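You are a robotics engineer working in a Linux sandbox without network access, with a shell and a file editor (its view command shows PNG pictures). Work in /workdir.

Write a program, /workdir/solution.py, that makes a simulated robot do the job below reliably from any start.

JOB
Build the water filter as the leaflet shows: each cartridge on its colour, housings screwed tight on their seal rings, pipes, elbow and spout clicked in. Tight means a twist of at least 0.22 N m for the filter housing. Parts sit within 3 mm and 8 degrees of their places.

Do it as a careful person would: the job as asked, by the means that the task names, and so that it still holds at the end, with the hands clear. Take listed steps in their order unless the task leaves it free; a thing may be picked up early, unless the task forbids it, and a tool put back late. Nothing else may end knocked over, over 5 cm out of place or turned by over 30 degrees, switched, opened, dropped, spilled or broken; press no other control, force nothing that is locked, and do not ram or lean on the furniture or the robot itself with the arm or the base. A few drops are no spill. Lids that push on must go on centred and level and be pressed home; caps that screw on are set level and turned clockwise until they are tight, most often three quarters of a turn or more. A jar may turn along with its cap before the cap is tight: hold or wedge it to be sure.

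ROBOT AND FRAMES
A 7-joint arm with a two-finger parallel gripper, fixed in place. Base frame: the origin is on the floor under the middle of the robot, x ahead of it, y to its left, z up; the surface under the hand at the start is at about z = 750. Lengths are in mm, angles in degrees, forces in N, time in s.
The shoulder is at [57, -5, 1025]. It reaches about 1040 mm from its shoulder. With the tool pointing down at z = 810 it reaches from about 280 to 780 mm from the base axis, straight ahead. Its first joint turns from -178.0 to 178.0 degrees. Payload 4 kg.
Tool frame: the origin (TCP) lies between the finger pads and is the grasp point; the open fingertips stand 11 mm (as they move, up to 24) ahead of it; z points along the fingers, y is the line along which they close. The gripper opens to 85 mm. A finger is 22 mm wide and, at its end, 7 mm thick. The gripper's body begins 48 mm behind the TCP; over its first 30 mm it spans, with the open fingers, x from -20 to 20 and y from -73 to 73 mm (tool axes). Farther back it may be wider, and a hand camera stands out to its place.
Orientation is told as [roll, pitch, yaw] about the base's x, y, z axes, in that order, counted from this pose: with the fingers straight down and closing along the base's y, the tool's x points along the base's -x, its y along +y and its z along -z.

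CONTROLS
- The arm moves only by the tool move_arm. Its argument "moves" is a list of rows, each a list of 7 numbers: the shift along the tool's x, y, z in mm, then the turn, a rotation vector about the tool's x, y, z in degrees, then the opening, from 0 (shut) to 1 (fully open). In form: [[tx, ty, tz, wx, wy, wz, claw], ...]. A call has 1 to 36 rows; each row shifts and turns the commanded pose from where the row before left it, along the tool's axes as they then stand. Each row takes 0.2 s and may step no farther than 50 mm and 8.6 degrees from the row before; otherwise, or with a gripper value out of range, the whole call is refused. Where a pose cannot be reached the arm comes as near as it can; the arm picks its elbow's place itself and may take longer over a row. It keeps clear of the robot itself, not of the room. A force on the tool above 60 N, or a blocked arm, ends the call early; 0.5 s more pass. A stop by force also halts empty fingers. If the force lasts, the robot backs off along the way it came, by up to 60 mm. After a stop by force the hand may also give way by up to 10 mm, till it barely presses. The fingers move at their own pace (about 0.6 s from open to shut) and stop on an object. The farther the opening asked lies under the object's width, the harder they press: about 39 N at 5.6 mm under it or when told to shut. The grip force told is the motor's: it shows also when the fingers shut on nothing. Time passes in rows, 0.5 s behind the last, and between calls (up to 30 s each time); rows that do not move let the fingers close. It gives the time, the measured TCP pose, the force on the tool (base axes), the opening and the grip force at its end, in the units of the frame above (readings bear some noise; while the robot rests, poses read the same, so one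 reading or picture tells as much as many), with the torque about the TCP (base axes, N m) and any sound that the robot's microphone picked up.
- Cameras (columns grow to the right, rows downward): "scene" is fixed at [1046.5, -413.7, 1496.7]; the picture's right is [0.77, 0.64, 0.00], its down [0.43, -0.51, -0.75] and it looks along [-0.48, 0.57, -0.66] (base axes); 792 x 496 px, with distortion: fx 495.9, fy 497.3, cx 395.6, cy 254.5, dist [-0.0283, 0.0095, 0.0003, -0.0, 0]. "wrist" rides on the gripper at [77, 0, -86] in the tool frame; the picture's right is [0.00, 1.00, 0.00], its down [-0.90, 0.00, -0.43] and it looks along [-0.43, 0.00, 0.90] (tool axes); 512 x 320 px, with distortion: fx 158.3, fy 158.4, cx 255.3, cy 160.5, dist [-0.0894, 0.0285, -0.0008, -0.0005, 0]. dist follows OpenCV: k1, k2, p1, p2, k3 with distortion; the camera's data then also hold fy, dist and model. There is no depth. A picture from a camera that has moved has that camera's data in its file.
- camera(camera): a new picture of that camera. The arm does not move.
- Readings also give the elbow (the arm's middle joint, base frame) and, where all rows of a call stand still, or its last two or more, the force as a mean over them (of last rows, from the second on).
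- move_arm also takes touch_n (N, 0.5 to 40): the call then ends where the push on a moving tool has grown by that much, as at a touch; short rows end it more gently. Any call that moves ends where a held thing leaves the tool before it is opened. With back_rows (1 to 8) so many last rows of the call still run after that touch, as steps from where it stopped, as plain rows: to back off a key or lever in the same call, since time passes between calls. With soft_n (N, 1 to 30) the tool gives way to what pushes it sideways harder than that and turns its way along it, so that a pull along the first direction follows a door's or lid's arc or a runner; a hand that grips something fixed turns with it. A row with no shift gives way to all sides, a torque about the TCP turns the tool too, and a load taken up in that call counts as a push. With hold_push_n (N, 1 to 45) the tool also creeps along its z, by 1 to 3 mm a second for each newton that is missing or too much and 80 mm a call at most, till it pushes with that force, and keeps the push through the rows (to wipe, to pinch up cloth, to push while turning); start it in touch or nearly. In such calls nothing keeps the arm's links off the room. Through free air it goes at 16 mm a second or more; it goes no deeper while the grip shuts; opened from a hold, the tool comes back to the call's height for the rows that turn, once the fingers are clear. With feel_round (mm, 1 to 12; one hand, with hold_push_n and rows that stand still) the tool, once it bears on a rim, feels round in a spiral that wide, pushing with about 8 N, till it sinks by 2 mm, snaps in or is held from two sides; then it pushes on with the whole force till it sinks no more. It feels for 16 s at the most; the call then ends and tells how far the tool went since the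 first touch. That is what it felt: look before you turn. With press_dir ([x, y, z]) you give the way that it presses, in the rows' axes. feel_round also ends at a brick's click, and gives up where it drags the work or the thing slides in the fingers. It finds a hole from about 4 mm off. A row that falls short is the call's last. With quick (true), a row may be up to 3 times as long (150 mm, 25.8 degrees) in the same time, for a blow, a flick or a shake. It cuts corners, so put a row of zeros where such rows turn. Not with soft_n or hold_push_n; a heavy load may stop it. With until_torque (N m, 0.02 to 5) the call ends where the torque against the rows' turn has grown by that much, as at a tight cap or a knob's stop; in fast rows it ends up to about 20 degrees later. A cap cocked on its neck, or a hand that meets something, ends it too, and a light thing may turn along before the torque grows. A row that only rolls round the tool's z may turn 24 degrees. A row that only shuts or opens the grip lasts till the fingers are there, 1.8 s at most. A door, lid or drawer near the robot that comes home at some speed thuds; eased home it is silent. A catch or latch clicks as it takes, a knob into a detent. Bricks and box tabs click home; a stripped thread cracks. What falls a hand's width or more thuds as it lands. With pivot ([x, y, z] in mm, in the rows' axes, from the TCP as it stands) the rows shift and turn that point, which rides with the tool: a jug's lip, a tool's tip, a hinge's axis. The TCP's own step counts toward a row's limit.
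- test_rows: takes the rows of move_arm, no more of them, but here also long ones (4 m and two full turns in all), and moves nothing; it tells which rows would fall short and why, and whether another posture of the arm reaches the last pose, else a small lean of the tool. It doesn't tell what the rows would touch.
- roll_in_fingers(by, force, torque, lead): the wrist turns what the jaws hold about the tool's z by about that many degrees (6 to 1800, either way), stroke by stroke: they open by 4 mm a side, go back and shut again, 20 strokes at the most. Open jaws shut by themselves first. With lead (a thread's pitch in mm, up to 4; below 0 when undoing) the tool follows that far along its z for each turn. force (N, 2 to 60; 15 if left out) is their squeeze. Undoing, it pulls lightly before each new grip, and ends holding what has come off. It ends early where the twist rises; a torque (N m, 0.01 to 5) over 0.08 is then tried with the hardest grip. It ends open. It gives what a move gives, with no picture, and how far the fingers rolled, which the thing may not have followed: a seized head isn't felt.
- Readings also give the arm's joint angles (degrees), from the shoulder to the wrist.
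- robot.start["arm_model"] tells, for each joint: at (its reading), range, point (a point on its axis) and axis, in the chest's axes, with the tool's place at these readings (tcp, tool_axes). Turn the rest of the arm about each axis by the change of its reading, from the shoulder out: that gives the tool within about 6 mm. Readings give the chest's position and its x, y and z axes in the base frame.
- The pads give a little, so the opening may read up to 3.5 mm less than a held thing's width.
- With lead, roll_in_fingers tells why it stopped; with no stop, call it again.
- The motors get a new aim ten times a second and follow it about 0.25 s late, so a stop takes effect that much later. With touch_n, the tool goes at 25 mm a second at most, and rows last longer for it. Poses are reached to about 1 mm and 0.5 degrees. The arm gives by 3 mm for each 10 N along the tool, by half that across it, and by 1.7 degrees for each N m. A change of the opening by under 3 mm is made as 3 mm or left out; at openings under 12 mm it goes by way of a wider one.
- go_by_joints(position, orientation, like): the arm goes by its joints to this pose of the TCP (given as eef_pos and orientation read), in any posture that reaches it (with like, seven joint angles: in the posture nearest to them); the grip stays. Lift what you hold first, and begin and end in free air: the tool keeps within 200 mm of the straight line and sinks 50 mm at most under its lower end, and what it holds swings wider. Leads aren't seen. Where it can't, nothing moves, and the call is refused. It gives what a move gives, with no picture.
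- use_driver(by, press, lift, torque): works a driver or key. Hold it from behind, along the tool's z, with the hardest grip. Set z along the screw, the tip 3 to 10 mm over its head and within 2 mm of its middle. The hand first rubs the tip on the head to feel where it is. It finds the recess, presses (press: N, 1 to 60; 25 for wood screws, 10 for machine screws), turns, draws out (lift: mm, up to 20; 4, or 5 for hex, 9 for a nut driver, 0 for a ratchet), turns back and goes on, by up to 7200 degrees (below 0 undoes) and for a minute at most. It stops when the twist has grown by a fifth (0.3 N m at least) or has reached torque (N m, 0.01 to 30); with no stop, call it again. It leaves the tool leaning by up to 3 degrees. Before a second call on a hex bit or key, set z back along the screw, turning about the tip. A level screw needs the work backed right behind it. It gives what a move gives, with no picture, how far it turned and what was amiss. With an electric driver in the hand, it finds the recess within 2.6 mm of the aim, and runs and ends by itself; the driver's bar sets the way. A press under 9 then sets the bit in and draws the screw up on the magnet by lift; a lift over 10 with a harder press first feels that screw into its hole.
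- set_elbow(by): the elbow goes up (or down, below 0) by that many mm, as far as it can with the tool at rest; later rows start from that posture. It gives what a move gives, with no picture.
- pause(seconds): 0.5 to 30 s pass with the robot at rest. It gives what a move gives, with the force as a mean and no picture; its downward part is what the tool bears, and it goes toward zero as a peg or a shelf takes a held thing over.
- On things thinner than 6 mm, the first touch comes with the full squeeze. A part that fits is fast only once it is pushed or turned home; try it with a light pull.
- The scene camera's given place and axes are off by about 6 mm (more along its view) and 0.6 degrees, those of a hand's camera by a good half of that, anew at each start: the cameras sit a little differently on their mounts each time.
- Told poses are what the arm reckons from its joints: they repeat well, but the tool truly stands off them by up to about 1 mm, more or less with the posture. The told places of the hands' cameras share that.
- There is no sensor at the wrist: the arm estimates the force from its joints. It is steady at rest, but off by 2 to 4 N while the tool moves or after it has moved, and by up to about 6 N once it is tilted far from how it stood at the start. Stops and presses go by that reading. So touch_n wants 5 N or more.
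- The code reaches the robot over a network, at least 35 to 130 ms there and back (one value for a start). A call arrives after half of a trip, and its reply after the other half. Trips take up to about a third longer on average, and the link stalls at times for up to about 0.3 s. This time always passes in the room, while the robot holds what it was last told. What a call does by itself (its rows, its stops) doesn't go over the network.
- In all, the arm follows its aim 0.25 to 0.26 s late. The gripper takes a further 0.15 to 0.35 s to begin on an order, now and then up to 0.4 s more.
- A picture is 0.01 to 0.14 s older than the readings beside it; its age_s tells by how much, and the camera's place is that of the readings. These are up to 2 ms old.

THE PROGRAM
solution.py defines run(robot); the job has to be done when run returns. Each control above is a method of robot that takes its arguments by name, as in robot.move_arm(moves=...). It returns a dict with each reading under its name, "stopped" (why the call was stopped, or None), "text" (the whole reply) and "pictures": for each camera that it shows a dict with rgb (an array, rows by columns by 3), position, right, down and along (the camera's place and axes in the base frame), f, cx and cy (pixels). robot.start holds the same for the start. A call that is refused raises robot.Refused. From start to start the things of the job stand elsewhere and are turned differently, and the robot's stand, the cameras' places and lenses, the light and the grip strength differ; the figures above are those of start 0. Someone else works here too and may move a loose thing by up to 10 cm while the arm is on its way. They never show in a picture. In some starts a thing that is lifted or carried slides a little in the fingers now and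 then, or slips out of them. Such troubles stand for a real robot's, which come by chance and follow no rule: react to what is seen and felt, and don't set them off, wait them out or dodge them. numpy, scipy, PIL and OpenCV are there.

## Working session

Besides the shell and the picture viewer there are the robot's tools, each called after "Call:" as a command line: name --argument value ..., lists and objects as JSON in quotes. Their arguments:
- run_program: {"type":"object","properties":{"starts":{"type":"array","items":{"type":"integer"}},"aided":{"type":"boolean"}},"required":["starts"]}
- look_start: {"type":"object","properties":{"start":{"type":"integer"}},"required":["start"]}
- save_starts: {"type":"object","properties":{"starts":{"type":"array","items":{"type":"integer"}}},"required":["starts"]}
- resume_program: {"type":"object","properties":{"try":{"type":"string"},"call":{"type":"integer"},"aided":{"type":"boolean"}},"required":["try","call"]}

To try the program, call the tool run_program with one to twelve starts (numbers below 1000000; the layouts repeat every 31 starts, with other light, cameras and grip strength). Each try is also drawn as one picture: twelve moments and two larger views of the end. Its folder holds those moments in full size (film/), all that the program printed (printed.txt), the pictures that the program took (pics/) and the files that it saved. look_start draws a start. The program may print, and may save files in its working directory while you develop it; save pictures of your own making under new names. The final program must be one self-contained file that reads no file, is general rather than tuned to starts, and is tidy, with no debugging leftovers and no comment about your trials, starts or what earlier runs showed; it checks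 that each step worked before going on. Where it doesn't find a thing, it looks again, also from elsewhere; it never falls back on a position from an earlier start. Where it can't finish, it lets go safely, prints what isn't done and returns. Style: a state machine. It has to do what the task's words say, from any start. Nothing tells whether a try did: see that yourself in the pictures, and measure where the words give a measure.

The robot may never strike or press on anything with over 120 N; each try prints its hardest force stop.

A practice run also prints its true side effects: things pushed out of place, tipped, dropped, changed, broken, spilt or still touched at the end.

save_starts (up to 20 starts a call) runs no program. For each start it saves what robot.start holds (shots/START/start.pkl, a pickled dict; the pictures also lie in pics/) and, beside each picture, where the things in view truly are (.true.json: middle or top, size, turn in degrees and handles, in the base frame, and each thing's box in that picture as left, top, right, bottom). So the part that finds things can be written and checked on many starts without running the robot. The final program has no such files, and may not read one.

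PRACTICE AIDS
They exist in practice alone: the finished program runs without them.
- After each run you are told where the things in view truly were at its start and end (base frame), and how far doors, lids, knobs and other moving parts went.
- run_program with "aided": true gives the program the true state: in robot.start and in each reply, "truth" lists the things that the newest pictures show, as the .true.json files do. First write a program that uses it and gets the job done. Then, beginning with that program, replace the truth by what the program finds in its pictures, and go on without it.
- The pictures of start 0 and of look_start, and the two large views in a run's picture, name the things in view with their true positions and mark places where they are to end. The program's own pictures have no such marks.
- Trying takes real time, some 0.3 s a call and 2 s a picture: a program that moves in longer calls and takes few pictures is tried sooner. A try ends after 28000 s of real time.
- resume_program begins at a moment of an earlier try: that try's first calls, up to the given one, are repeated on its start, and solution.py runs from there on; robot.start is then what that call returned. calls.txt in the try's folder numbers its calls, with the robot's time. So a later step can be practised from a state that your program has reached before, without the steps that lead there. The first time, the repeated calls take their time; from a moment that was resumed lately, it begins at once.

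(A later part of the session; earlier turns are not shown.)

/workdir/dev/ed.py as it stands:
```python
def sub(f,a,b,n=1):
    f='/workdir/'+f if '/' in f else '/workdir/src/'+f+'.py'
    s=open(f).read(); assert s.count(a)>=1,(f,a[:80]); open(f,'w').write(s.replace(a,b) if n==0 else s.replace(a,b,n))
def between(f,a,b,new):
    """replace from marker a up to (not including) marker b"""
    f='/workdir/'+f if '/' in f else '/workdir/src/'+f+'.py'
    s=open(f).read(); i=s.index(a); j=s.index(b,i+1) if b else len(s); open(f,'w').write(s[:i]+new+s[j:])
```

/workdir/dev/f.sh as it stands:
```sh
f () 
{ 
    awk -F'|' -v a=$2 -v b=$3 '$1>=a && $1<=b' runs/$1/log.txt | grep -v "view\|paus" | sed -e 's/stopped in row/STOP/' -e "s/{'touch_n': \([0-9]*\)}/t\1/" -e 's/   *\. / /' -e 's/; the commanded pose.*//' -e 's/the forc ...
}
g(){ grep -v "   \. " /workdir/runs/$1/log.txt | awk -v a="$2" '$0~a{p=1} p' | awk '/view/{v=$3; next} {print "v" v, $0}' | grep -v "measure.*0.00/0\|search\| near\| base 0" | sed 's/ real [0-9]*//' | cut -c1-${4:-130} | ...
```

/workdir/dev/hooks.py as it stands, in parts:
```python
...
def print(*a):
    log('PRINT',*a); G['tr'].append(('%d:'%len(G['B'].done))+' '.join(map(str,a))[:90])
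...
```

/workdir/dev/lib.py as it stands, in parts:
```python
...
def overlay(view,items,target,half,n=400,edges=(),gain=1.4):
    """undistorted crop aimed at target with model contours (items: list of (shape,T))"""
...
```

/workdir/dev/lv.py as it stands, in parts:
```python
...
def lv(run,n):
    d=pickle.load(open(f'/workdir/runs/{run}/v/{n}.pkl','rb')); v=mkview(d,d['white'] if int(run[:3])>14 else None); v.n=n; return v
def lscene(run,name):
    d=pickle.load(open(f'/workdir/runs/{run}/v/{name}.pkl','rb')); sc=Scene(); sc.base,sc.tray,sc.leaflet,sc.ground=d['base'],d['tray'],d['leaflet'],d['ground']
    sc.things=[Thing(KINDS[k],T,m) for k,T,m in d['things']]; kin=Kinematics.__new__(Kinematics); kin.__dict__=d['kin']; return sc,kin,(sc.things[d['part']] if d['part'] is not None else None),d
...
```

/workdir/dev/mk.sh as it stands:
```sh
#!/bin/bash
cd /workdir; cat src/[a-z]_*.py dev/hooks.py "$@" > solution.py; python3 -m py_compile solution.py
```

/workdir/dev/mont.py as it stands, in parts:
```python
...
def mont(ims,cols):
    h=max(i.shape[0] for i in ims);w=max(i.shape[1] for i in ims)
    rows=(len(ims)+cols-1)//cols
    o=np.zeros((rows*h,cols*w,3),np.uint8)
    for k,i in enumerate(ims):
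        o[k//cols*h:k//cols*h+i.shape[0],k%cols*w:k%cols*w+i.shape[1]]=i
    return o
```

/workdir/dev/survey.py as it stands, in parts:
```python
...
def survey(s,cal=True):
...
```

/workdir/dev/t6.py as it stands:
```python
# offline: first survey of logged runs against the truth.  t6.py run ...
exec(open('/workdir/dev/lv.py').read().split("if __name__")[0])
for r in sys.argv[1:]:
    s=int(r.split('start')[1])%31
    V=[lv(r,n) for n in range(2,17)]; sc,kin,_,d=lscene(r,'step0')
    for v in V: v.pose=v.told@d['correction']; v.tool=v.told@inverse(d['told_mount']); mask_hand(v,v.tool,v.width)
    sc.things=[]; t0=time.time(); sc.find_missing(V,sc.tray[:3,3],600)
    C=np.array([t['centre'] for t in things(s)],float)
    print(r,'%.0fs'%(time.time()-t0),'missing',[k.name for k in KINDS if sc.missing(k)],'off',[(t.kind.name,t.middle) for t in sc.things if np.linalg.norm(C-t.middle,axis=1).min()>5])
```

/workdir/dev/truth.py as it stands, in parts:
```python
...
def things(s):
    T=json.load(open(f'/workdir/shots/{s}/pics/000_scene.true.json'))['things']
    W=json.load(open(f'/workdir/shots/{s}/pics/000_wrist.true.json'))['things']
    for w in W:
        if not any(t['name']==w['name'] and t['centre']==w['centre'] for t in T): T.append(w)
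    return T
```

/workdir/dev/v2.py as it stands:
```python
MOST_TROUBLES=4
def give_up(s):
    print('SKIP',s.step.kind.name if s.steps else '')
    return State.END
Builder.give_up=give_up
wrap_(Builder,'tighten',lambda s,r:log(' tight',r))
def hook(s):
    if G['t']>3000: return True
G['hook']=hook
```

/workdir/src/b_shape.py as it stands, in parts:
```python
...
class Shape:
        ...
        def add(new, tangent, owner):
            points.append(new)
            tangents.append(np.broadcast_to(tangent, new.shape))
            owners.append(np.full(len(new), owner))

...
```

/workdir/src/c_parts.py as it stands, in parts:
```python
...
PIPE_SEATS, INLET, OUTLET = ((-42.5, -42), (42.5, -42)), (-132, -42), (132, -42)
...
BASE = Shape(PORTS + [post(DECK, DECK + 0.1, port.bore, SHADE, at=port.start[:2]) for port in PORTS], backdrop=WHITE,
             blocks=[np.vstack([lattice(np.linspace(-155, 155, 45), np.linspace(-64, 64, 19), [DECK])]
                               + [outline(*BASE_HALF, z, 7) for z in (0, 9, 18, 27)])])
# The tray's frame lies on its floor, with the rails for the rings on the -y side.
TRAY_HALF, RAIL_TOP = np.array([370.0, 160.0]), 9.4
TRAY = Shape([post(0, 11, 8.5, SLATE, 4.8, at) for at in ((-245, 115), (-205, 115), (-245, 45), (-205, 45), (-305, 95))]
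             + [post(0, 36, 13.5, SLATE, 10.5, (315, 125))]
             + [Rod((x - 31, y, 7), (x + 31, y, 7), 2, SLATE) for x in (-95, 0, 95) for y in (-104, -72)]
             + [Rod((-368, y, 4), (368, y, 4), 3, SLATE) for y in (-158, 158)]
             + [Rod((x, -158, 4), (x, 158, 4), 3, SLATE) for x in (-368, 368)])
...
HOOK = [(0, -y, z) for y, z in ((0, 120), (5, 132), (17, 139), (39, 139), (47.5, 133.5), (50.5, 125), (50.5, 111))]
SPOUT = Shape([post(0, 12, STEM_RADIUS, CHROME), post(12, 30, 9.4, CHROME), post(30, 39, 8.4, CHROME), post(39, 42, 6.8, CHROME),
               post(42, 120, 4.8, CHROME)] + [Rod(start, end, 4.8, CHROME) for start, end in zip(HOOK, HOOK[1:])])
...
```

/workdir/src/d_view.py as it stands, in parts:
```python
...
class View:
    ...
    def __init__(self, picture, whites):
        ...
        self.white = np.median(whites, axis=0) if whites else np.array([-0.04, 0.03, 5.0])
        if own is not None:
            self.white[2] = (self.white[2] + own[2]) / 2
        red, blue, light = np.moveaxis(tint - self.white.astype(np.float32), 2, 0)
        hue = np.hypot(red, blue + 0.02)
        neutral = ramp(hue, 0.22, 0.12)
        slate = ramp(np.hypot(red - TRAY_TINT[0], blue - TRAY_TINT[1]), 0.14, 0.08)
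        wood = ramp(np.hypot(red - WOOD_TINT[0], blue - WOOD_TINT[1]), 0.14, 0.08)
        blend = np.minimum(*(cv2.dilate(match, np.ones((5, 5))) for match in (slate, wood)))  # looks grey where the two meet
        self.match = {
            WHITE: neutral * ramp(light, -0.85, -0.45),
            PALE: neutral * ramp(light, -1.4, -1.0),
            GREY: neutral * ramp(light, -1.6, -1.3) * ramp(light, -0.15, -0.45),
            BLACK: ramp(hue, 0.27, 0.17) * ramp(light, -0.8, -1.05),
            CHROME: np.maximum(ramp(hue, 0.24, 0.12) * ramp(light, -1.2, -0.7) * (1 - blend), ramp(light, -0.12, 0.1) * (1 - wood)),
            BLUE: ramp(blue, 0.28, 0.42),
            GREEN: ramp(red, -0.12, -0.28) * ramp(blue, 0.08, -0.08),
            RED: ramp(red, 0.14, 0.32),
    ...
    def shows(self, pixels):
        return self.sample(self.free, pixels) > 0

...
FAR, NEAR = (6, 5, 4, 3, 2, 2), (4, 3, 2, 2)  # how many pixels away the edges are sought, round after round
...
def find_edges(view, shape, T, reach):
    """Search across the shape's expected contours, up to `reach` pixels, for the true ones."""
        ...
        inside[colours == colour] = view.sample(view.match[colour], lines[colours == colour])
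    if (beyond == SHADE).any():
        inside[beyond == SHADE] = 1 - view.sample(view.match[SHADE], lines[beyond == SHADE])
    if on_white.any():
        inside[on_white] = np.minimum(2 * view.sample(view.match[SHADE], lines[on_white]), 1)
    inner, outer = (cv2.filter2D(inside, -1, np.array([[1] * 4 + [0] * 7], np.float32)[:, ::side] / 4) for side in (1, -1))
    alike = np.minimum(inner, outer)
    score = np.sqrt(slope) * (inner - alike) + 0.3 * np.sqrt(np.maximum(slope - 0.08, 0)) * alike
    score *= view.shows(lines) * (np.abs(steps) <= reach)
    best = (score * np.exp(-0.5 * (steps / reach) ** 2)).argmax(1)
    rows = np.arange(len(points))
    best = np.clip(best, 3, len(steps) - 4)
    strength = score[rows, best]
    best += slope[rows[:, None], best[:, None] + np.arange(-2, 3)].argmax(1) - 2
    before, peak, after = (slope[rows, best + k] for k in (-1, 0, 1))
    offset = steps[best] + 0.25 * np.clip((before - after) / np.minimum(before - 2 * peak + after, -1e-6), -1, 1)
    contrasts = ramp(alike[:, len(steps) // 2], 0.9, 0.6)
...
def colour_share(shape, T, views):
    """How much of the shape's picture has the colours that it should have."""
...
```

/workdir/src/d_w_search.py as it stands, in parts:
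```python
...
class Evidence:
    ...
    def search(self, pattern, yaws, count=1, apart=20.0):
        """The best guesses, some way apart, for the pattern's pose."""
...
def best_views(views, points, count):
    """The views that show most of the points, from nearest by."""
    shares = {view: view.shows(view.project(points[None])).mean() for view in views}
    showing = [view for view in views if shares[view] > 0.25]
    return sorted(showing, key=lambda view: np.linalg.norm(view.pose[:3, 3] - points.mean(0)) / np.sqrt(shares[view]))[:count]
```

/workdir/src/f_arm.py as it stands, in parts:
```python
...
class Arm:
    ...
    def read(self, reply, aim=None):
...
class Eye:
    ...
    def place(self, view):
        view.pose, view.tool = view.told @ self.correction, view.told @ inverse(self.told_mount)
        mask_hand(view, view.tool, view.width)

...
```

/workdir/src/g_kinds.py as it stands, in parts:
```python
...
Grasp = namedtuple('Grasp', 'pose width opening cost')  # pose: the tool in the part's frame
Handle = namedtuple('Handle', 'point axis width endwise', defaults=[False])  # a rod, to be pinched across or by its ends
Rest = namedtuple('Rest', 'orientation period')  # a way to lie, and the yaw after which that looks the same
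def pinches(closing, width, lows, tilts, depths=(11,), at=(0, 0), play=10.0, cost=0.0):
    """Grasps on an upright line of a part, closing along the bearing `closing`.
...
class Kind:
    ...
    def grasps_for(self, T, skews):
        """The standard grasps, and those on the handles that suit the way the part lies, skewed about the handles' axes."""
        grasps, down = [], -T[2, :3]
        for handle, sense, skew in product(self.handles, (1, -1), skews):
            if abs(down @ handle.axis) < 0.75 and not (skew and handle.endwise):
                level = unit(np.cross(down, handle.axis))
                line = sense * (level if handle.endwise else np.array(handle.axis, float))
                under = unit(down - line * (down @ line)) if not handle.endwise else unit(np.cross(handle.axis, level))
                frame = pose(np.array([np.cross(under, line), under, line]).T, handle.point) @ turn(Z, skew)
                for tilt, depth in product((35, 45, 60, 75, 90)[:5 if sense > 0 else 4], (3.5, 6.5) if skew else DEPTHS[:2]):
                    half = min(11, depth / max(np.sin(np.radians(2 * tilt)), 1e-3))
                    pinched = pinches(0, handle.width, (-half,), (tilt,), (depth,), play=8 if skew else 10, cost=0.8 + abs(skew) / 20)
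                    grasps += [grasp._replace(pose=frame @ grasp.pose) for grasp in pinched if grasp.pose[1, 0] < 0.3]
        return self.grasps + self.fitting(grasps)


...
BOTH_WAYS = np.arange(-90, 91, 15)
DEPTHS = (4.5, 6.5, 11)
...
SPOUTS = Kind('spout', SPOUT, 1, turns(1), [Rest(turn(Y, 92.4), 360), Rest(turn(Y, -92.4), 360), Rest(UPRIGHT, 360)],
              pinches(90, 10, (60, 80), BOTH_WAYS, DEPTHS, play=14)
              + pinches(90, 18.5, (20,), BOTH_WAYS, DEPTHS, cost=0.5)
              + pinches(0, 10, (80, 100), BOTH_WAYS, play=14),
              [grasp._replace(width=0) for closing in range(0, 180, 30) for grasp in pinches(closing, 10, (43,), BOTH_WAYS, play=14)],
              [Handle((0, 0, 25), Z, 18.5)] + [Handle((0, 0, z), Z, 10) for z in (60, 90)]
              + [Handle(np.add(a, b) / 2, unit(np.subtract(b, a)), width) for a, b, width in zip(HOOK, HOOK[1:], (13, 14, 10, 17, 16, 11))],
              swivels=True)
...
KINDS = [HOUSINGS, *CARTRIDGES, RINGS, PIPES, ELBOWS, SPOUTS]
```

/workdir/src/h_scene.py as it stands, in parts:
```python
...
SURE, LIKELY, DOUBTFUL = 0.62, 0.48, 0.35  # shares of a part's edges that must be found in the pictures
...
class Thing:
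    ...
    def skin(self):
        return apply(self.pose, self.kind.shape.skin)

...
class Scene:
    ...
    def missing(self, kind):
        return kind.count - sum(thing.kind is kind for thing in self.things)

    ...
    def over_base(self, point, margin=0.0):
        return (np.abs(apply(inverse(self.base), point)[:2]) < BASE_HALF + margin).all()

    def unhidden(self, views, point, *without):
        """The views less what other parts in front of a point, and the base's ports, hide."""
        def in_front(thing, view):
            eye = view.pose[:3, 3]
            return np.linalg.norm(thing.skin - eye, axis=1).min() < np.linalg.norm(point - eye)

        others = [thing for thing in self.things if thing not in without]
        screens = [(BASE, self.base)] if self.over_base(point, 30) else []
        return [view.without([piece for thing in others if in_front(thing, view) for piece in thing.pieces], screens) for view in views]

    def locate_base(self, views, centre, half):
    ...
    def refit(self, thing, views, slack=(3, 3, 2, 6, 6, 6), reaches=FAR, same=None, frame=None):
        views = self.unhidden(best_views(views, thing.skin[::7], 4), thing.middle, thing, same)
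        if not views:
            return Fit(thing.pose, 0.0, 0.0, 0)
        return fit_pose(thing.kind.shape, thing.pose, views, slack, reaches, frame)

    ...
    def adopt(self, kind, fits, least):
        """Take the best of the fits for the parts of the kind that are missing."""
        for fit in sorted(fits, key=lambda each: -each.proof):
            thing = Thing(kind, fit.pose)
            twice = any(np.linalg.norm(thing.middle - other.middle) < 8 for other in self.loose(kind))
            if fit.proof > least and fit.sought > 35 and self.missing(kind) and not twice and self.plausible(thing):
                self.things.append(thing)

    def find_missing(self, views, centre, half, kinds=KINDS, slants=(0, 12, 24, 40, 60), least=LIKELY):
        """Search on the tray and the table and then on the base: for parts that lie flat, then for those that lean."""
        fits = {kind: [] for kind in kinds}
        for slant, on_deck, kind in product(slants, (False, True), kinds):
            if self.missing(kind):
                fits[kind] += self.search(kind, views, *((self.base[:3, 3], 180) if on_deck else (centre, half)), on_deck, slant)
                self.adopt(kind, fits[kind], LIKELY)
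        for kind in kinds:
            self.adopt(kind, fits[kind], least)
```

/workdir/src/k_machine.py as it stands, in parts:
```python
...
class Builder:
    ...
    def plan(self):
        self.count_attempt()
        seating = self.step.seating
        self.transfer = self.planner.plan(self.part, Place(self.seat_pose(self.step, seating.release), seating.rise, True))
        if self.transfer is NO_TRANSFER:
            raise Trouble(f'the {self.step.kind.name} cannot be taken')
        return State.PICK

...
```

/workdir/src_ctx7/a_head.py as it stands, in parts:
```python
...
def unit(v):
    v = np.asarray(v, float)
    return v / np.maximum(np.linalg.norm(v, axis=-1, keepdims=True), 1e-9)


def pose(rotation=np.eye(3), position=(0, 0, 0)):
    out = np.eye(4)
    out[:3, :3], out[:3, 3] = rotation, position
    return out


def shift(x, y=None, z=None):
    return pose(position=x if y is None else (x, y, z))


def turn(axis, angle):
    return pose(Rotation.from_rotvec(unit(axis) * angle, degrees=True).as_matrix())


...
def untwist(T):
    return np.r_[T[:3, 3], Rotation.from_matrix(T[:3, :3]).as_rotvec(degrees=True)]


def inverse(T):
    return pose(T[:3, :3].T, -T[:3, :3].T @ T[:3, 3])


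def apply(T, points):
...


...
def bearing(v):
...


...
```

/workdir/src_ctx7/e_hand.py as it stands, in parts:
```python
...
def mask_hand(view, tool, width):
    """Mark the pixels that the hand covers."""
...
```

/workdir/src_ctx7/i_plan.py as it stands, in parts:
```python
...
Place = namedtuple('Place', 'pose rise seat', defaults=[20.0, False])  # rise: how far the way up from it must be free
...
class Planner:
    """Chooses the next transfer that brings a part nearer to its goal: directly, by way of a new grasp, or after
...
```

```bash
cd /workdir; (python3 dev/t8.py 1 60 > /tmp/t8a.txt 2>&1 &); grep -n "search spout\|NEXT_STEP 0" runs/017_start98/log.txt | head -8 | cut -c1-100; cat > /tmp/a.py <<'E'
exec(open('dev/lv.py').read().split("if __name__")[0])
r='017_start98'; sc,kin,part,d=lscene(r,'step0')
V=[lv(r,n) for n in range(2,35)]
for v in V[:15]: v.pose=v.told@d['correction']; v.tool=v.told@inverse(d['told_mount']); mask_hand(v,v.tool,v.width)
t=[t for t in things(5) if 'spout' in t['name']][0]; print(t, apply(inverse(sc.tray),t['centre']))
T=shift(t['centre'])@turn(Z,t['yaw'])@shift(-SPOUT.middle)
f=sc.refit(Thing(SPOUTS,T),V); print(f[1:],apply(f.pose,SPOUT.middle),f.pose[:3,3],f.pose[2,:3])
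B=sc.unhidden(best_views(V,apply(T,SPOUT.skin[::7]),4),apply(T,SPOUT.middle)); print(colour_share(SPOUT,f.pose,B))
cv2.imwrite('dev/z.png',mont([overlay(v,[(SPOUT,f.pose)],apply(T,SPOUT.middle),90,n=330) for v in B],4))
for f in sorted(sc.search(SPOUTS,V,sc.tray[:3,3],600),key=lambda f:-f.proof)[:3]: print(f[1:],apply(f.pose,SPOUT.middle))
E
python3 /tmp/a.py
```

```text
59:49|73  search spout [] MISSING
60:49|73  search spout [] MISSING
115:103|162  search spout [] MISSING
116:103|162  search spout [] MISSING
117:103|162  search spout [] MISSING
118:103|162  search spout [] MISSING
119:103|162 NEXT_STEP 0 pipe real 183
539:418|703  search spout ['[261.1 602.4 758.0]'] 
{'name': 'filter spout', 'centre': [740.0, 133.0, 828.0], 'size': [20.0, 65.0, 144.0], 'yaw': -45.0, 'tilt': 2, 'foot_top_z': [755.0, 901.0], 'box': [608, 301, 633, 362]} [321.49  98.29  73.3 ]
(0.4158858621413859, np.float64(0.07496046270030415), 372) [743.55 129.71 825.48] [764.29 146.67 754.92] [0.05 0.05 1.  ]
0.5986655757540551
(0.23345370749976557, np.float64(0.17063098314569802), 272) [-77.64 771.51 774.28]
(0.1779503804037397, np.float64(0.12236192604991744), 215) [-62.06 791.12 771.12]
(0.11491614224487755, np.float64(0.10460884084382202), 265) [425.8  694.23 819.15]
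```

View /workdir/dev/z.png

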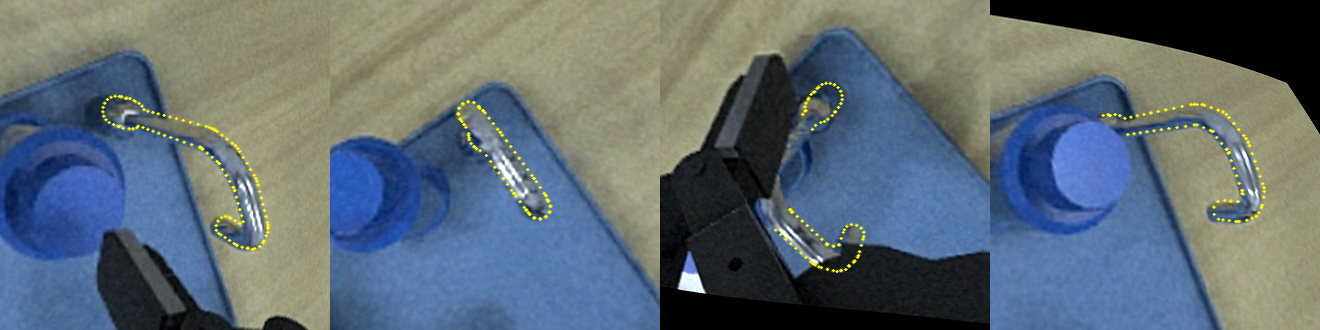

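```bash
cd /workdir; python3 - <<'E'
exec(open('/workdir/dev/ed.py').read())
sub('d_view',"        blend = np.minimum(*(cv2.dilate(match, np.ones((5, 5))) for match in (slate, wood)))  # looks grey where the two meet\n",
"        blend = np.minimum(*(cv2.dilate(cv2.erode(match, np.ones((3, 3))), np.ones((7, 7))) for match in (slate, wood)))  # looks grey\n")
sub('c_parts',"TRAY_HALF, RAIL_TOP = np.array([370.0, 160.0]), 9.4","TRAY_HALF, RAIL_TOP, HOLDER = np.array([370.0, 160.0]), 9.4, (315, 125)")
sub('c_parts',"10.5, (315, 125))]","10.5, HOLDER)]")
sub('h_scene',"        screens = [(BASE, self.base)] if self.over_base(point, 30) else []\n","""        screens = [(BASE, self.base)] if self.over_base(point, 30) else []
        screens += [(TRAY, self.tray)] if np.linalg.norm(apply(inverse(self.tray), point)[:2] - HOLDER) < 40 else []
""")
sub('h_scene',"""what other parts in front of a point, and the base's ports, hide.""","""what other parts in front of a point, the base's ports and the spout's holder hide.""")
E
cat > /tmp/a.py <<'E'
exec(open('dev/lv.py').read().split("if __name__")[0])
exec(open('/workdir/dev/survey.py').read().split("if __name")[0].split('\n',1)[1])
def holder(sc,V):
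    F=[]
    for yaw in range(0,360,20):
        T=sc.tray@shift(*HOLDER,0)@turn(Z,yaw); f=sc.refit(Thing(SPOUTS,T),V,(2,2,1,2,2,10),FAR,None,T); F.append(f)
    F.sort(key=lambda f:-f.support)
    return ['%.2f/%.2f/%d y%d'%(f.support,f.proof,f.sought,bearing(f.pose[:3,0])) for f in F[:3]],apply(inverse(sc.tray),F[0].pose[:3,3])
for r,m in (('017_start98',17),('017_start98',35),('017_start109',17),('017_start115',17),('015_start37',17),('015_start53',17),('016_start39',17),('016_start32',17),('016_start36',17),('016_start57',17)):
    sc,kin,part,d=lscene(r,'step0'); sc.things=[t for t in sc.things if t.kind is not SPOUTS]
    V=[lv(r,n) for n in range(2,m)]
    for v in V[:15]: v.pose=v.told@d['correction']; v.tool=v.told@inverse(d['told_mount']); mask_hand(v,v.tool,v.width)
    print(r,*holder(sc,V))
E
python3 /tmp/a.py; cat /tmp/t8a.txt
```

```text
017_start98 ['0.36/0.00/212 y-44', '0.24/0.00/114 y-114', '0.19/0.00/133 y-119'] [318.93 128.33  -0.7 ]
017_start98 ['0.36/0.00/336 y-44', '0.35/0.06/344 y-42', '0.26/0.00/204 y-144'] [321.75 128.75   0.37]
017_start109 ['0.09/0.00/189 y-127', '0.08/0.00/188 y-156', '0.08/0.00/188 y-2'] [314.2  125.71   0.6 ]
017_start115 ['0.11/0.00/170 y-52', '0.10/0.00/150 y-105', '0.08/0.00/161 y-118'] [317.87 128.6    0.14]
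015_start37 ['0.07/0.00/187 y-70', '0.06/0.00/208 y-84', '0.06/0.00/167 y-112'] [314.77 125.63  -2.  ]
015_start53 ['0.09/0.00/165 y-80', '0.08/0.00/190 y-120', '0.07/0.00/200 y-36'] [314.73 127.11   0.04]
016_start39 ['0.06/0.00/152 y16', '0.04/0.00/149 y37', '0.04/0.00/182 y-21'] [314.65 125.53   0.2 ]
016_start32 ['0.08/0.00/239 y-128', '0.08/0.00/182 y146', '0.08/0.00/256 y-165'] [312.52 128.58   0.7 ]
016_start36 ['0.52/0.00/185 y-44', '0.43/0.00/73 y-140', '0.41/0.00/165 y-44'] [318.25 126.2    1.67]
016_start57 ['0.04/0.00/188 y-54', '0.03/0.00/169 y-172', '0.03/0.00/162 y151'] [314.27 125.04   0.14]
start32 3 seal ri [-39.0, 65.0]  r697 yaw-132 NONE t5
start32 11 housing [86.0, -133.0]  r864 yaw-161 NONE t4
```

```bash
cd /workdir; cp src/d_view.py /tmp/d_view_old.py; cat > /tmp/a.py <<'E'
exec(open('dev/lv.py').read().split("if __name__")[0])
def holder(sc,V):
    F=[]
    for yaw in range(-20,21,20):
        T=sc.tray@shift(*HOLDER,0)@turn(Z,yaw); f=sc.refit(Thing(SPOUTS,T),V,(2,2,1,2,2,10),FAR,None,T); F.append(f)
    f=max(F,key=lambda f:f.support); return f
ims=[]
for r,a,m in (('017_start98',2,17),('017_start98',17,35),('016_start36',2,17),('017_start115',2,17),('016_start32',2,17)):
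    sc,kin,part,d=lscene(r,'step0'); sc.things=[t for t in sc.things if t.kind is not SPOUTS]
    V=[lv(r,n) for n in range(a,m)]
    for v in V:
        if v.n<17: v.pose=v.told@d['correction']; v.tool=v.told@inverse(d['told_mount']); mask_hand(v,v.tool,v.width)
    f=holder(sc,V); print(r,'%.2f/%d'%(f.support,f.sought),apply(f.pose,SPOUT.middle),f.pose[:3,3],f.pose[:3,2])
    if len(ims)<6:
        for v in sc.unhidden(best_views(V,apply(f.pose,SPOUT.skin[::7]),2),apply(f.pose,SPOUT.middle)): ims.append(overlay(v,[(SPOUT,f.pose)],apply(f.pose,SPOUT.middle),75,n=400,edges=[find_edges(v,SPOUT,f.pose,2)]))
for r,ns,yaw in (('015_start37',(183,184),0),('015_start37',(187,188),0),('017_start115',(149,150),29),('017_start115',(155,156),0),('019_start3126',(42,43),29),('020_start3116',(3,4),26),('019_start3116',(30,31),29)):
    V=[lv(r,n) for n in ns]; d=V[-1].d; sc=lscene('019_start3116' if r[:3]=='020' else r,'step0')[0]; sc.base=d['base']; sc.things=[Thing(KINDS[k],T) for k,T in d['things'] if KINDS[k] is not SPOUTS]
    T=sc.base@shift(*OUTLET,38.3)@turn(Z,yaw); f=sc.refit(Thing(SPOUTS,T),V,(.3,.3,2,1.2,1.2,10),NEAR,None,T); print(r,ns,'%.2f/%d'%(f.support,f.sought),untwist(inverse(T)@f.pose))
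    if len(ims)<8 and '115' in r: ims.append(overlay(V[-1],[(SPOUT,f.pose)],apply(f.pose,SPOUT.middle),75,n=400,edges=[find_edges(V[-1],SPOUT,f.pose,2)]))
cv2.imwrite('dev/z.png',mont(ims,4))
E
python3 /tmp/a.py; python3 - <<'E'
exec(open('/workdir/dev/ed.py').read())
sub('d_view',"    score *= view.shows(lines)","""    mirrors = shiny & (np.abs(shape.axis[rods] @ T[2, :3]) > 0.8)  # upright chrome takes the colours of the ground
    score[mirrors] = np.maximum(score[mirrors], 0.4 * np.sqrt(np.maximum(slope[mirrors] - 0.04, 0)))
    score *= view.shows(lines)""")
E
python3 /tmp/a.py
```

```text
017_start98 0.36/212 [742.37 135.4  824.56] [759.42 156.06 754.  ] [-0.02 -0.06  1.  ]
017_start98 0.36/264 [741.03 135.97 824.65] [760.74 156.3  754.69] [-0.03 -0.08  1.  ]
016_start36 0.52/185 [738.05 134.82 827.63] [753.92 153.98 756.37] [ 0.   -0.04  1.  ]
017_start115 0.11/170 [897.31 176.75 827.73] [912.08 189.62 754.84] [0.05 0.01 1.  ]
016_start32 0.05/262 [840.63 199.46 825.06] [857.61 219.83 754.4 ] [-0.05 -0.03  1.  ]
015_start37 (183, 184) 0.44/246 [-0.   -0.31 -1.57  0.33  0.43 -1.82]
015_start37 (187, 188) 0.53/243 [ 0.03 -0.03 -2.14  0.09  0.49 -2.83]
017_start115 (149, 150) 0.42/311 [-0.24 -0.34 -1.53  1.04 -0.86  0.94]
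017_start115 (155, 156) 0.49/247 [ 0.34 -0.07 -3.04  0.61  0.63 -3.82]
019_start3126 (42, 43) 0.56/279 [-0.14  0.25 -1.06  0.44 -1.45 -1.94]
020_start3116 (3, 4) 0.53/280 [ 0.1   0.34 -1.19  0.61 -1.13 -1.24]
019_start3116 (30, 31) 0.12/256 [-0.04 -0.19 -1.8   0.75 -1.98 11.48]
017_start98 0.47/207 [742.12 135.57 823.96] [758.29 156.46 753.26] [-0.01 -0.06  1.  ]
017_start98 0.38/252 [737.81 136.55 825.47] [753.77 160.05 755.54] [-0.  -0.1  1. ]
016_start36 0.69/174 [738.52 134.94 827.63] [754.45 154.19 756.42] [-0.   -0.04  1.  ]
017_start115 0.11/183 [904.79 170.31 827.3 ] [913.77 187.81 754.44] [0.06 0.02 1.  ]
016_start32 0.09/254 [850.95 195.47 825.54] [857.92 219.75 754.42] [-0.04 -0.02  1.  ]
015_start37 (183, 184) 0.43/246 [-0.03 -0.3  -1.53  0.36  0.41 -1.69]
015_start37 (187, 188) 0.51/243 [-0.   -0.11 -1.97 -0.05  0.34 -1.68]
017_start115 (149, 150) 0.43/311 [-0.27 -0.34 -1.66  1.   -0.88  0.91]
017_start115 (155, 156) 0.53/245 [ 0.39 -0.18 -2.69  0.62  0.46 -2.02]
019_start3126 (42, 43) 0.56/280 [-0.17  0.24 -0.96  0.44 -1.4  -2.14]
020_start3116 (3, 4) 0.55/280 [ 0.09  0.33 -1.31  0.59 -1.11 -1.45]
019_start3116 (30, 31) 0.20/251 [-0.06 -0.31 -1.55  1.12 -1.55  6.34]
```

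View /workdir/dev/z.png

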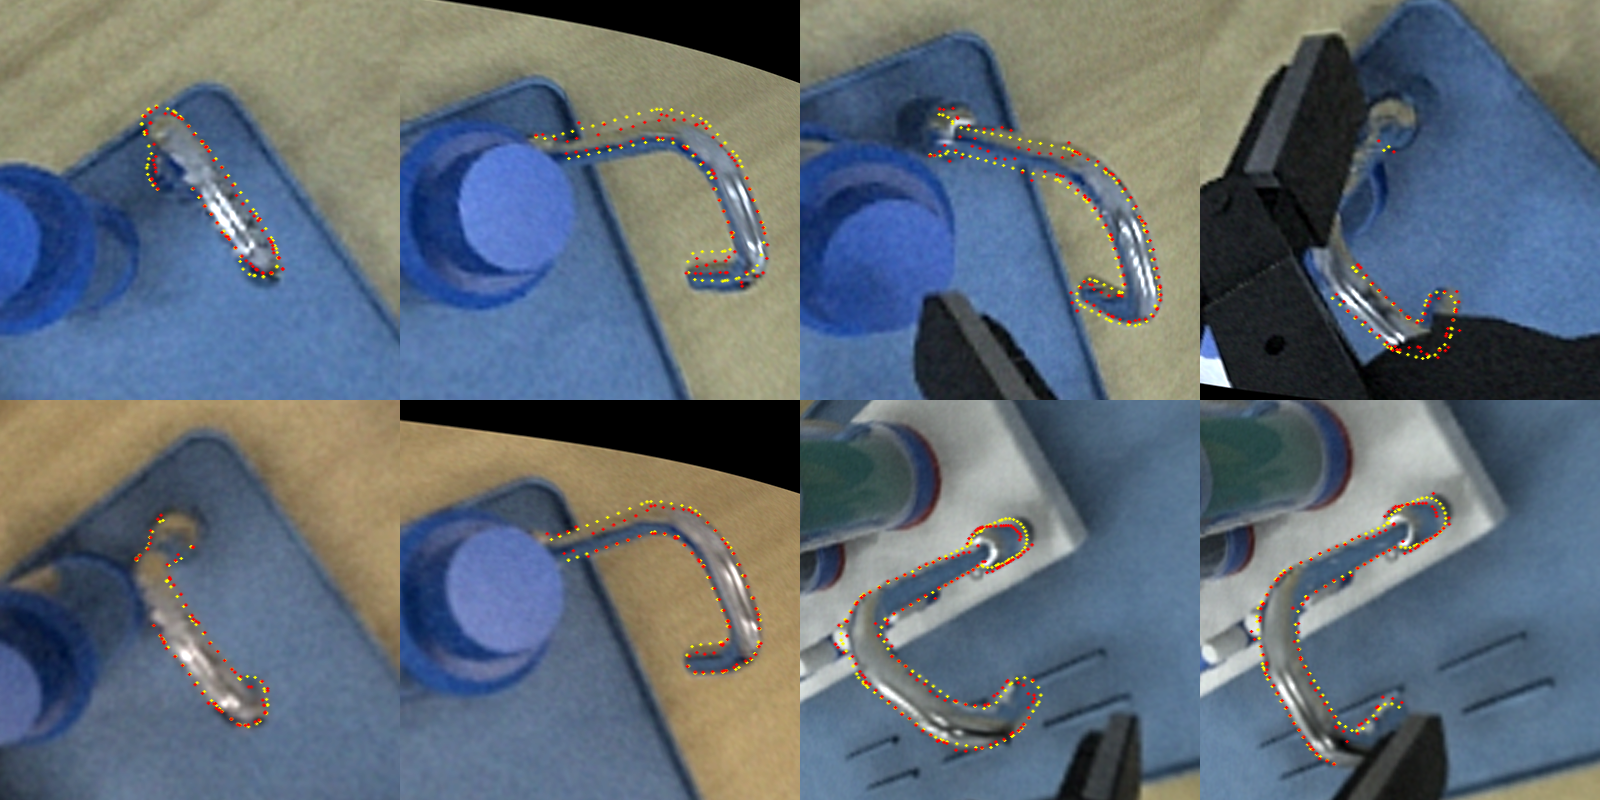

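```bash
cd /workdir; python3 - <<'E'
exec(open('/workdir/dev/ed.py').read())
sub('h_scene',"    def find_missing(self,",'''    def search_holder(self, views):
        """Add the spout if it stands in its holder, where it mirrors the ground and is hard to see."""
        poses = [self.tray @ shift(*HOLDER, 0) @ turn(Z, yaw) for yaw in range(0, 360, 20)]
        fit = max((self.refit(Thing(SPOUTS, T), views, (1.5, 1.5, 0.2, 1.5, 1.5, 10), frame=T) for T in poses), key=lambda each: each.support)
        if fit.support > 0.27 and fit.sought > 70:
            self.things.append(Thing(SPOUTS, fit.pose))

    def find_missing(self,''')
sub('h_scene',"""                self.adopt(kind, fits[kind], LIKELY)
""","""                self.adopt(kind, fits[kind], LIKELY)
            if kind is SPOUTS and self.missing(kind) and not slant and not on_deck:
                self.search_holder(views)
""")
E
python3 dev/t6.py 017_start98 016_start36; cat /tmp/t8a.txt
```

```text
017_start98 22s missing [] off []
016_start36 21s missing [] off []
start32 3 seal ri [-39.0, 65.0]  r697 yaw-132 NONE t5
start32 11 housing [86.0, -133.0]  r864 yaw-161 NONE t4
start39 9 housing [69.0, -98.0]  r643 yaw4 NONE t5
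start53 3 seal ri [-21.0, -51.0]  r682 yaw45 NONE t6
```

```bash
cd /workdir; . dev/f.sh; g 019_start3126 "NEXT_STEP" 30 150 | grep -v RECOVER; f 019_start3126 60 68; python3 - <<'E'
exec(open('dev/lv.py').read().split("if __name__")[0])
print([t for t in things(26) if 'spout' in t['name']])
ims=[]
for n,m in ((17,19),(18,19),(19,19),(31,32),(32,34),(33,34),(34,34)):
    v=lv('019_start3126',n); d=lv('019_start3126',m).d; k,T=d['things'][d['part']]
    if 'load' in v.d: T=v.tool@v.d['load'][1]
    ims.append(overlay(v,[(SPOUT,T)],apply(T,SPOUT.middle),90,n=400))
cv2.imwrite('dev/z.png',mont(ims,4))
E
```

```text
v 49|71 NEXT_STEP 0 spout
v 49|71 LOCATE 0 spout
v18 56|107  measure spout 0.71/340 moved [-0.8 -1.0 0.3] at [755.2 88.4 771.3] up [-0.83, -0.55, -0.09]
v18 56|107 PLAN 0 spout
v18 56|107  plan spout park cost 12.9 w16 gc1.4 lean 0>0 r 700>672
v18 56|107 PICK 0 spout
v19 62|138  measure spout 0.71/581 moved [-0.3 -0.7 -0.1] at [754.9 87.7 771.3] up [-0.84, -0.54, -0.1]
v19 67|144 PRINT PICK: the fingers closed to 0 mm, not on the spout
v19 68|145 SURVEY 0 spout
v29 100|182 NEXT_STEP 0 spout
v29 100|182 LOCATE 0 spout
v31 107|191  measure spout 0.60/336 moved [-0.9 0.4 0.8] at [754.7 98.1 766.9] up [-0.92, -0.38, -0.08]
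v31 107|191 PLAN 0 spout
v31 107|191  plan spout park cost 13.0 w11 gc1.4 lean 4>4 r 711>682
v31 107|191 PICK 0 spout
v32 113|220  measure spout 0.68/564 moved [-0.9 -2.0 0.5] at [753.8 96.0 767.4] up [-0.93, -0.35, -0.11]
v32 118|227 CARRY 0 spout
v34 123|232  inhand 0.25/197 loose 0.69 again 0.26 0.76 SLID [-4.0 0.1 2.5 -4.9 -3.3 3.7]
v34 127|248 SET_DOWN 0 spout
v35 129|250  inhand 0.73/193 loose 0.77   [0.4 -0.2 -1.3 -0.8 -0.2 -0.0]
v35 138|261 LOCATE 0 spout
v37 146|269  measure spout 0.79/336 moved [-2.6 6.8 2.8] at [114.3 700.2 760.2] up [-1.0, 0.01, -0.06]
v37 146|269 PLAN 0 spout
v37 146|269  plan spout seat yaw 29 cost 6.7 w10 gc0.6 lean 33>59 r 693>550
v37 146|269 PICK 0 spout
v38 152|295  measure spout 0.75/504 moved [-0.5 -0.8 -2.7] at [113.9 699.3 757.4] up [-1.0, 0.0, -0.04]
v38 157|302 CARRY 0 spout
v39 159|303  inhand 0.81/134    [-0.6 0.5 0.5 -0.8 1.7 -0.8]
v39 162|314 SEAT 0 spout
60 move 6 t15 p [696.8 64.7 846.2] F [2.3 -0.2 2.3] Mz -0.06 w 26.5   
62  measure spout 0.71/581 moved [-0.3 -0.7 -0.1] at [754.9 87.7 771.3] up [-0.84, -0.54, -0.1]
62  near 0.75/243 [0.7 -0.3 -1.4]
63 move 1  p [696.2 65.1 814.3] F [0.3 -1.3 -0.4] Mz -0.11 w 26.5   
64 move 3 t9 p [697.1 65.3 799.9] F [1.2 -1.6 1.4] Mz 0.02 w 26.5   
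65 move 1  p [697.1 65.4 800.0] F [0.9 -1.9 1.0] Mz -0.05 w 0.0   
66 move 2  p [697.1 65.3 800.0] F [0.7 -2.2 0.2] Mz -0.06 w 0.0   
67 move 1  p [697.1 65.3 800.0] F [0.7 -2.3 0.2] Mz -0.04 w 25.8   
67 PRINT PICK: the fingers closed to 0 mm, not on the spout
67 RECOVER 0 spout real 204
68 move 3  p [696.1 65.4 824.7] F [0.2 -1.7 -0.4] Mz -0.07 w 25.8   
68 SURVEY 0 spout real 205
[{'name': 'filter spout', 'centre': [754.0, 89.0, 769.0], 'size': [20.0, 65.0, 144.0], 'yaw': 125.0, 'tilt': 94, 'foot_top_z': [740.0, 798.0], 'box': [522, 404, 622, 448]}]
```

View /workdir/dev/z.png

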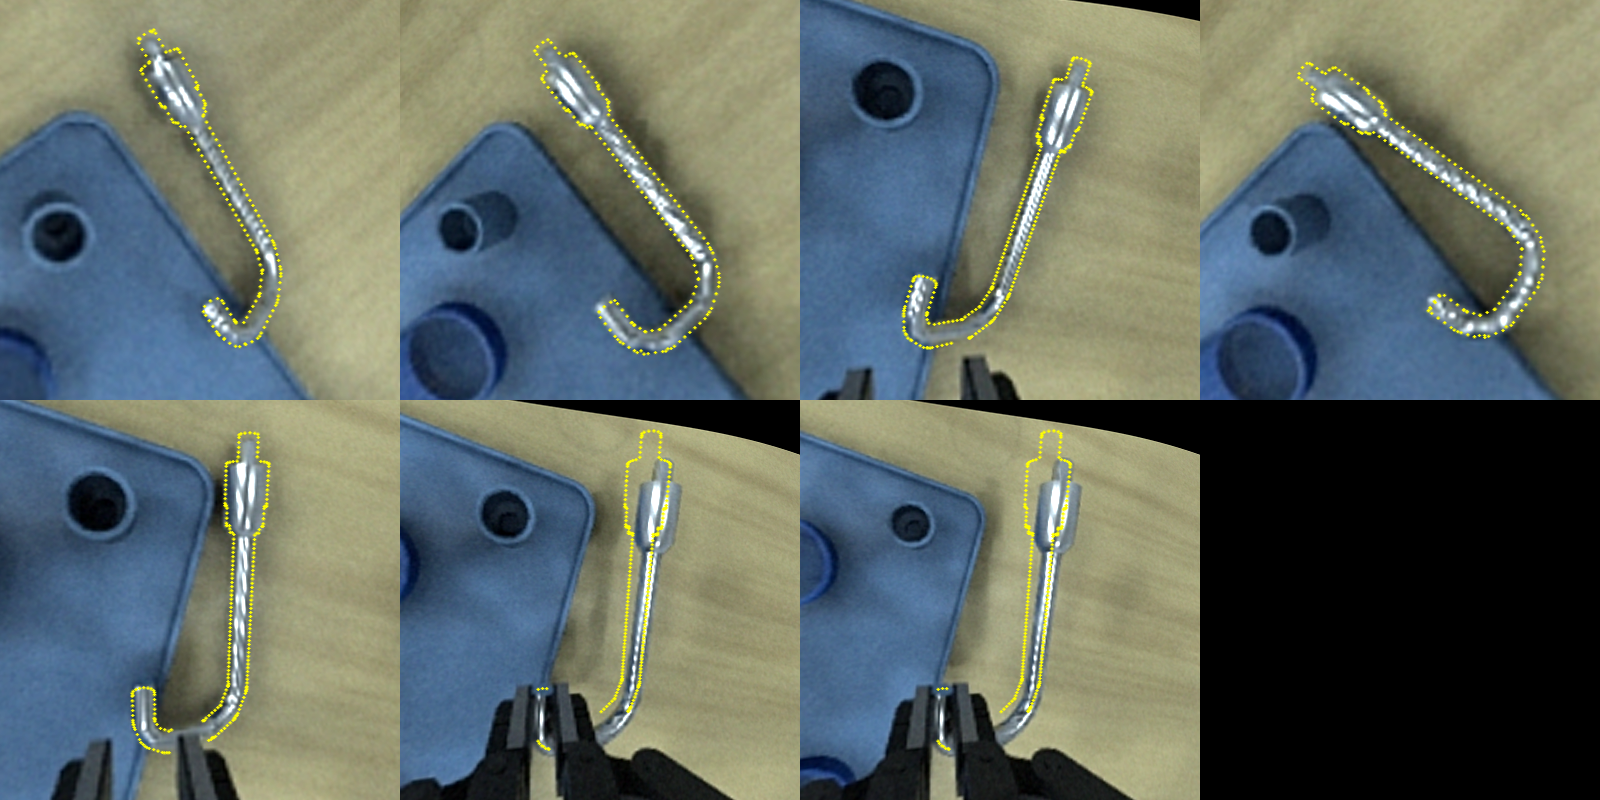

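```bash
cd /workdir; python3 - <<'E'
exec(open('/workdir/dev/ed.py').read())
sub('g_kinds',"'point axis width endwise', defaults=[False])","'point axis width endwise cost', defaults=[False, 0.0])")
sub('g_kinds',"cost=0.8 + abs(skew) / 20)","cost=handle.cost + 0.8 + abs(skew) / 20)")
sub('g_kinds',"""[Handle(np.add(a, b) / 2, unit(np.subtract(b, a)), width) for a, b, width in zip(HOOK, HOOK[1:], (13, 14, 10, 17, 16, 11))],""",
"""[Handle(np.add(a, b) / 2, unit(np.subtract(b, a)), width, cost=width / 2.5)
                 for a, b, width in zip(HOOK, HOOK[1:], (13, 14, 10, 17, 16, 11))],""")
sub('g_kinds',"""pinches(90, 10, (60, 80), BOTH_WAYS, DEPTHS, play=14)
              + pinches(90, 18.5, (20,), BOTH_WAYS, DEPTHS, cost=0.5)
              + pinches(0, 10, (80, 100), BOTH_WAYS, play=14),""","""pinches(90, 18.5, (20,), BOTH_WAYS, DEPTHS)
              + pinches(90, 10, (60,), BOTH_WAYS, DEPTHS, play=14, cost=0.5) + pinches(90, 10, (80,), BOTH_WAYS, DEPTHS, play=14, cost=1)
              + pinches(0, 10, (80, 100), BOTH_WAYS, play=14, cost=1),""")
E
cat > /tmp/b.py <<'E'
exec(open('dev/lv.py').read().split("if __name__")[0])
for r,n in (('019_start3126',18),('019_start3116',18),('019_start3116',24)):
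    sc,kin,part,d=lscene(r,'plan%d'%n); P=Planner(sc,kin); t0=time.time()
    tr=P.plan(part,Place(sc.base@shift(*OUTLET,38.3),27,True)); print(r,'%.1f'%tr.cost,tr.place.seat,tr.grasp.width,tr.grasp.pose[:3,3],tr.grasp.cost,'t%.0f'%(time.time()-t0))
E
python3 /tmp/b.py; cat /tmp/t8a.txt
```

```text
019_start3126 10.2 False 18.5 [-16.5  -10.89  30.68] 1.425 t16
019_start3116 12.2 False 18.5 [-22.31   4.55  23.29] 2.875 t15
019_start3116 4.2 True 18.5 [-20.     0.    33.86] 0.625 t7
start32 3 seal ri [-39.0, 65.0]  r697 yaw-132 NONE t5
start32 11 housing [86.0, -133.0]  r864 yaw-161 NONE t4
start39 9 housing [69.0, -98.0]  r643 yaw4 NONE t5
start53 3 seal ri [-21.0, -51.0]  r682 yaw45 NONE t6
start115 10 housing [309.0, -79.0]  r806 yaw62 NONE t4
```

```bash
cd /workdir; timeout 500 python3 dev/t2.py 5 24; dev/mk.sh dev/v2.py dev/vf.py
```

```text
L5 pip-park(9.0 w56 0>0) pip(4.0 w56 59>30) elb-park(9.6 w37 15>10) elb(4.4 w36 59>30)  t63
L24 elb-park(13.8 w15 19>19) elb(7.9 w36 44>44) t0:sw-89(w15 l0) spo-park(20.0 w11 48>48 t9) spo(7.3 w18 47>44) t4:sw75(w10 l0)  t62
```

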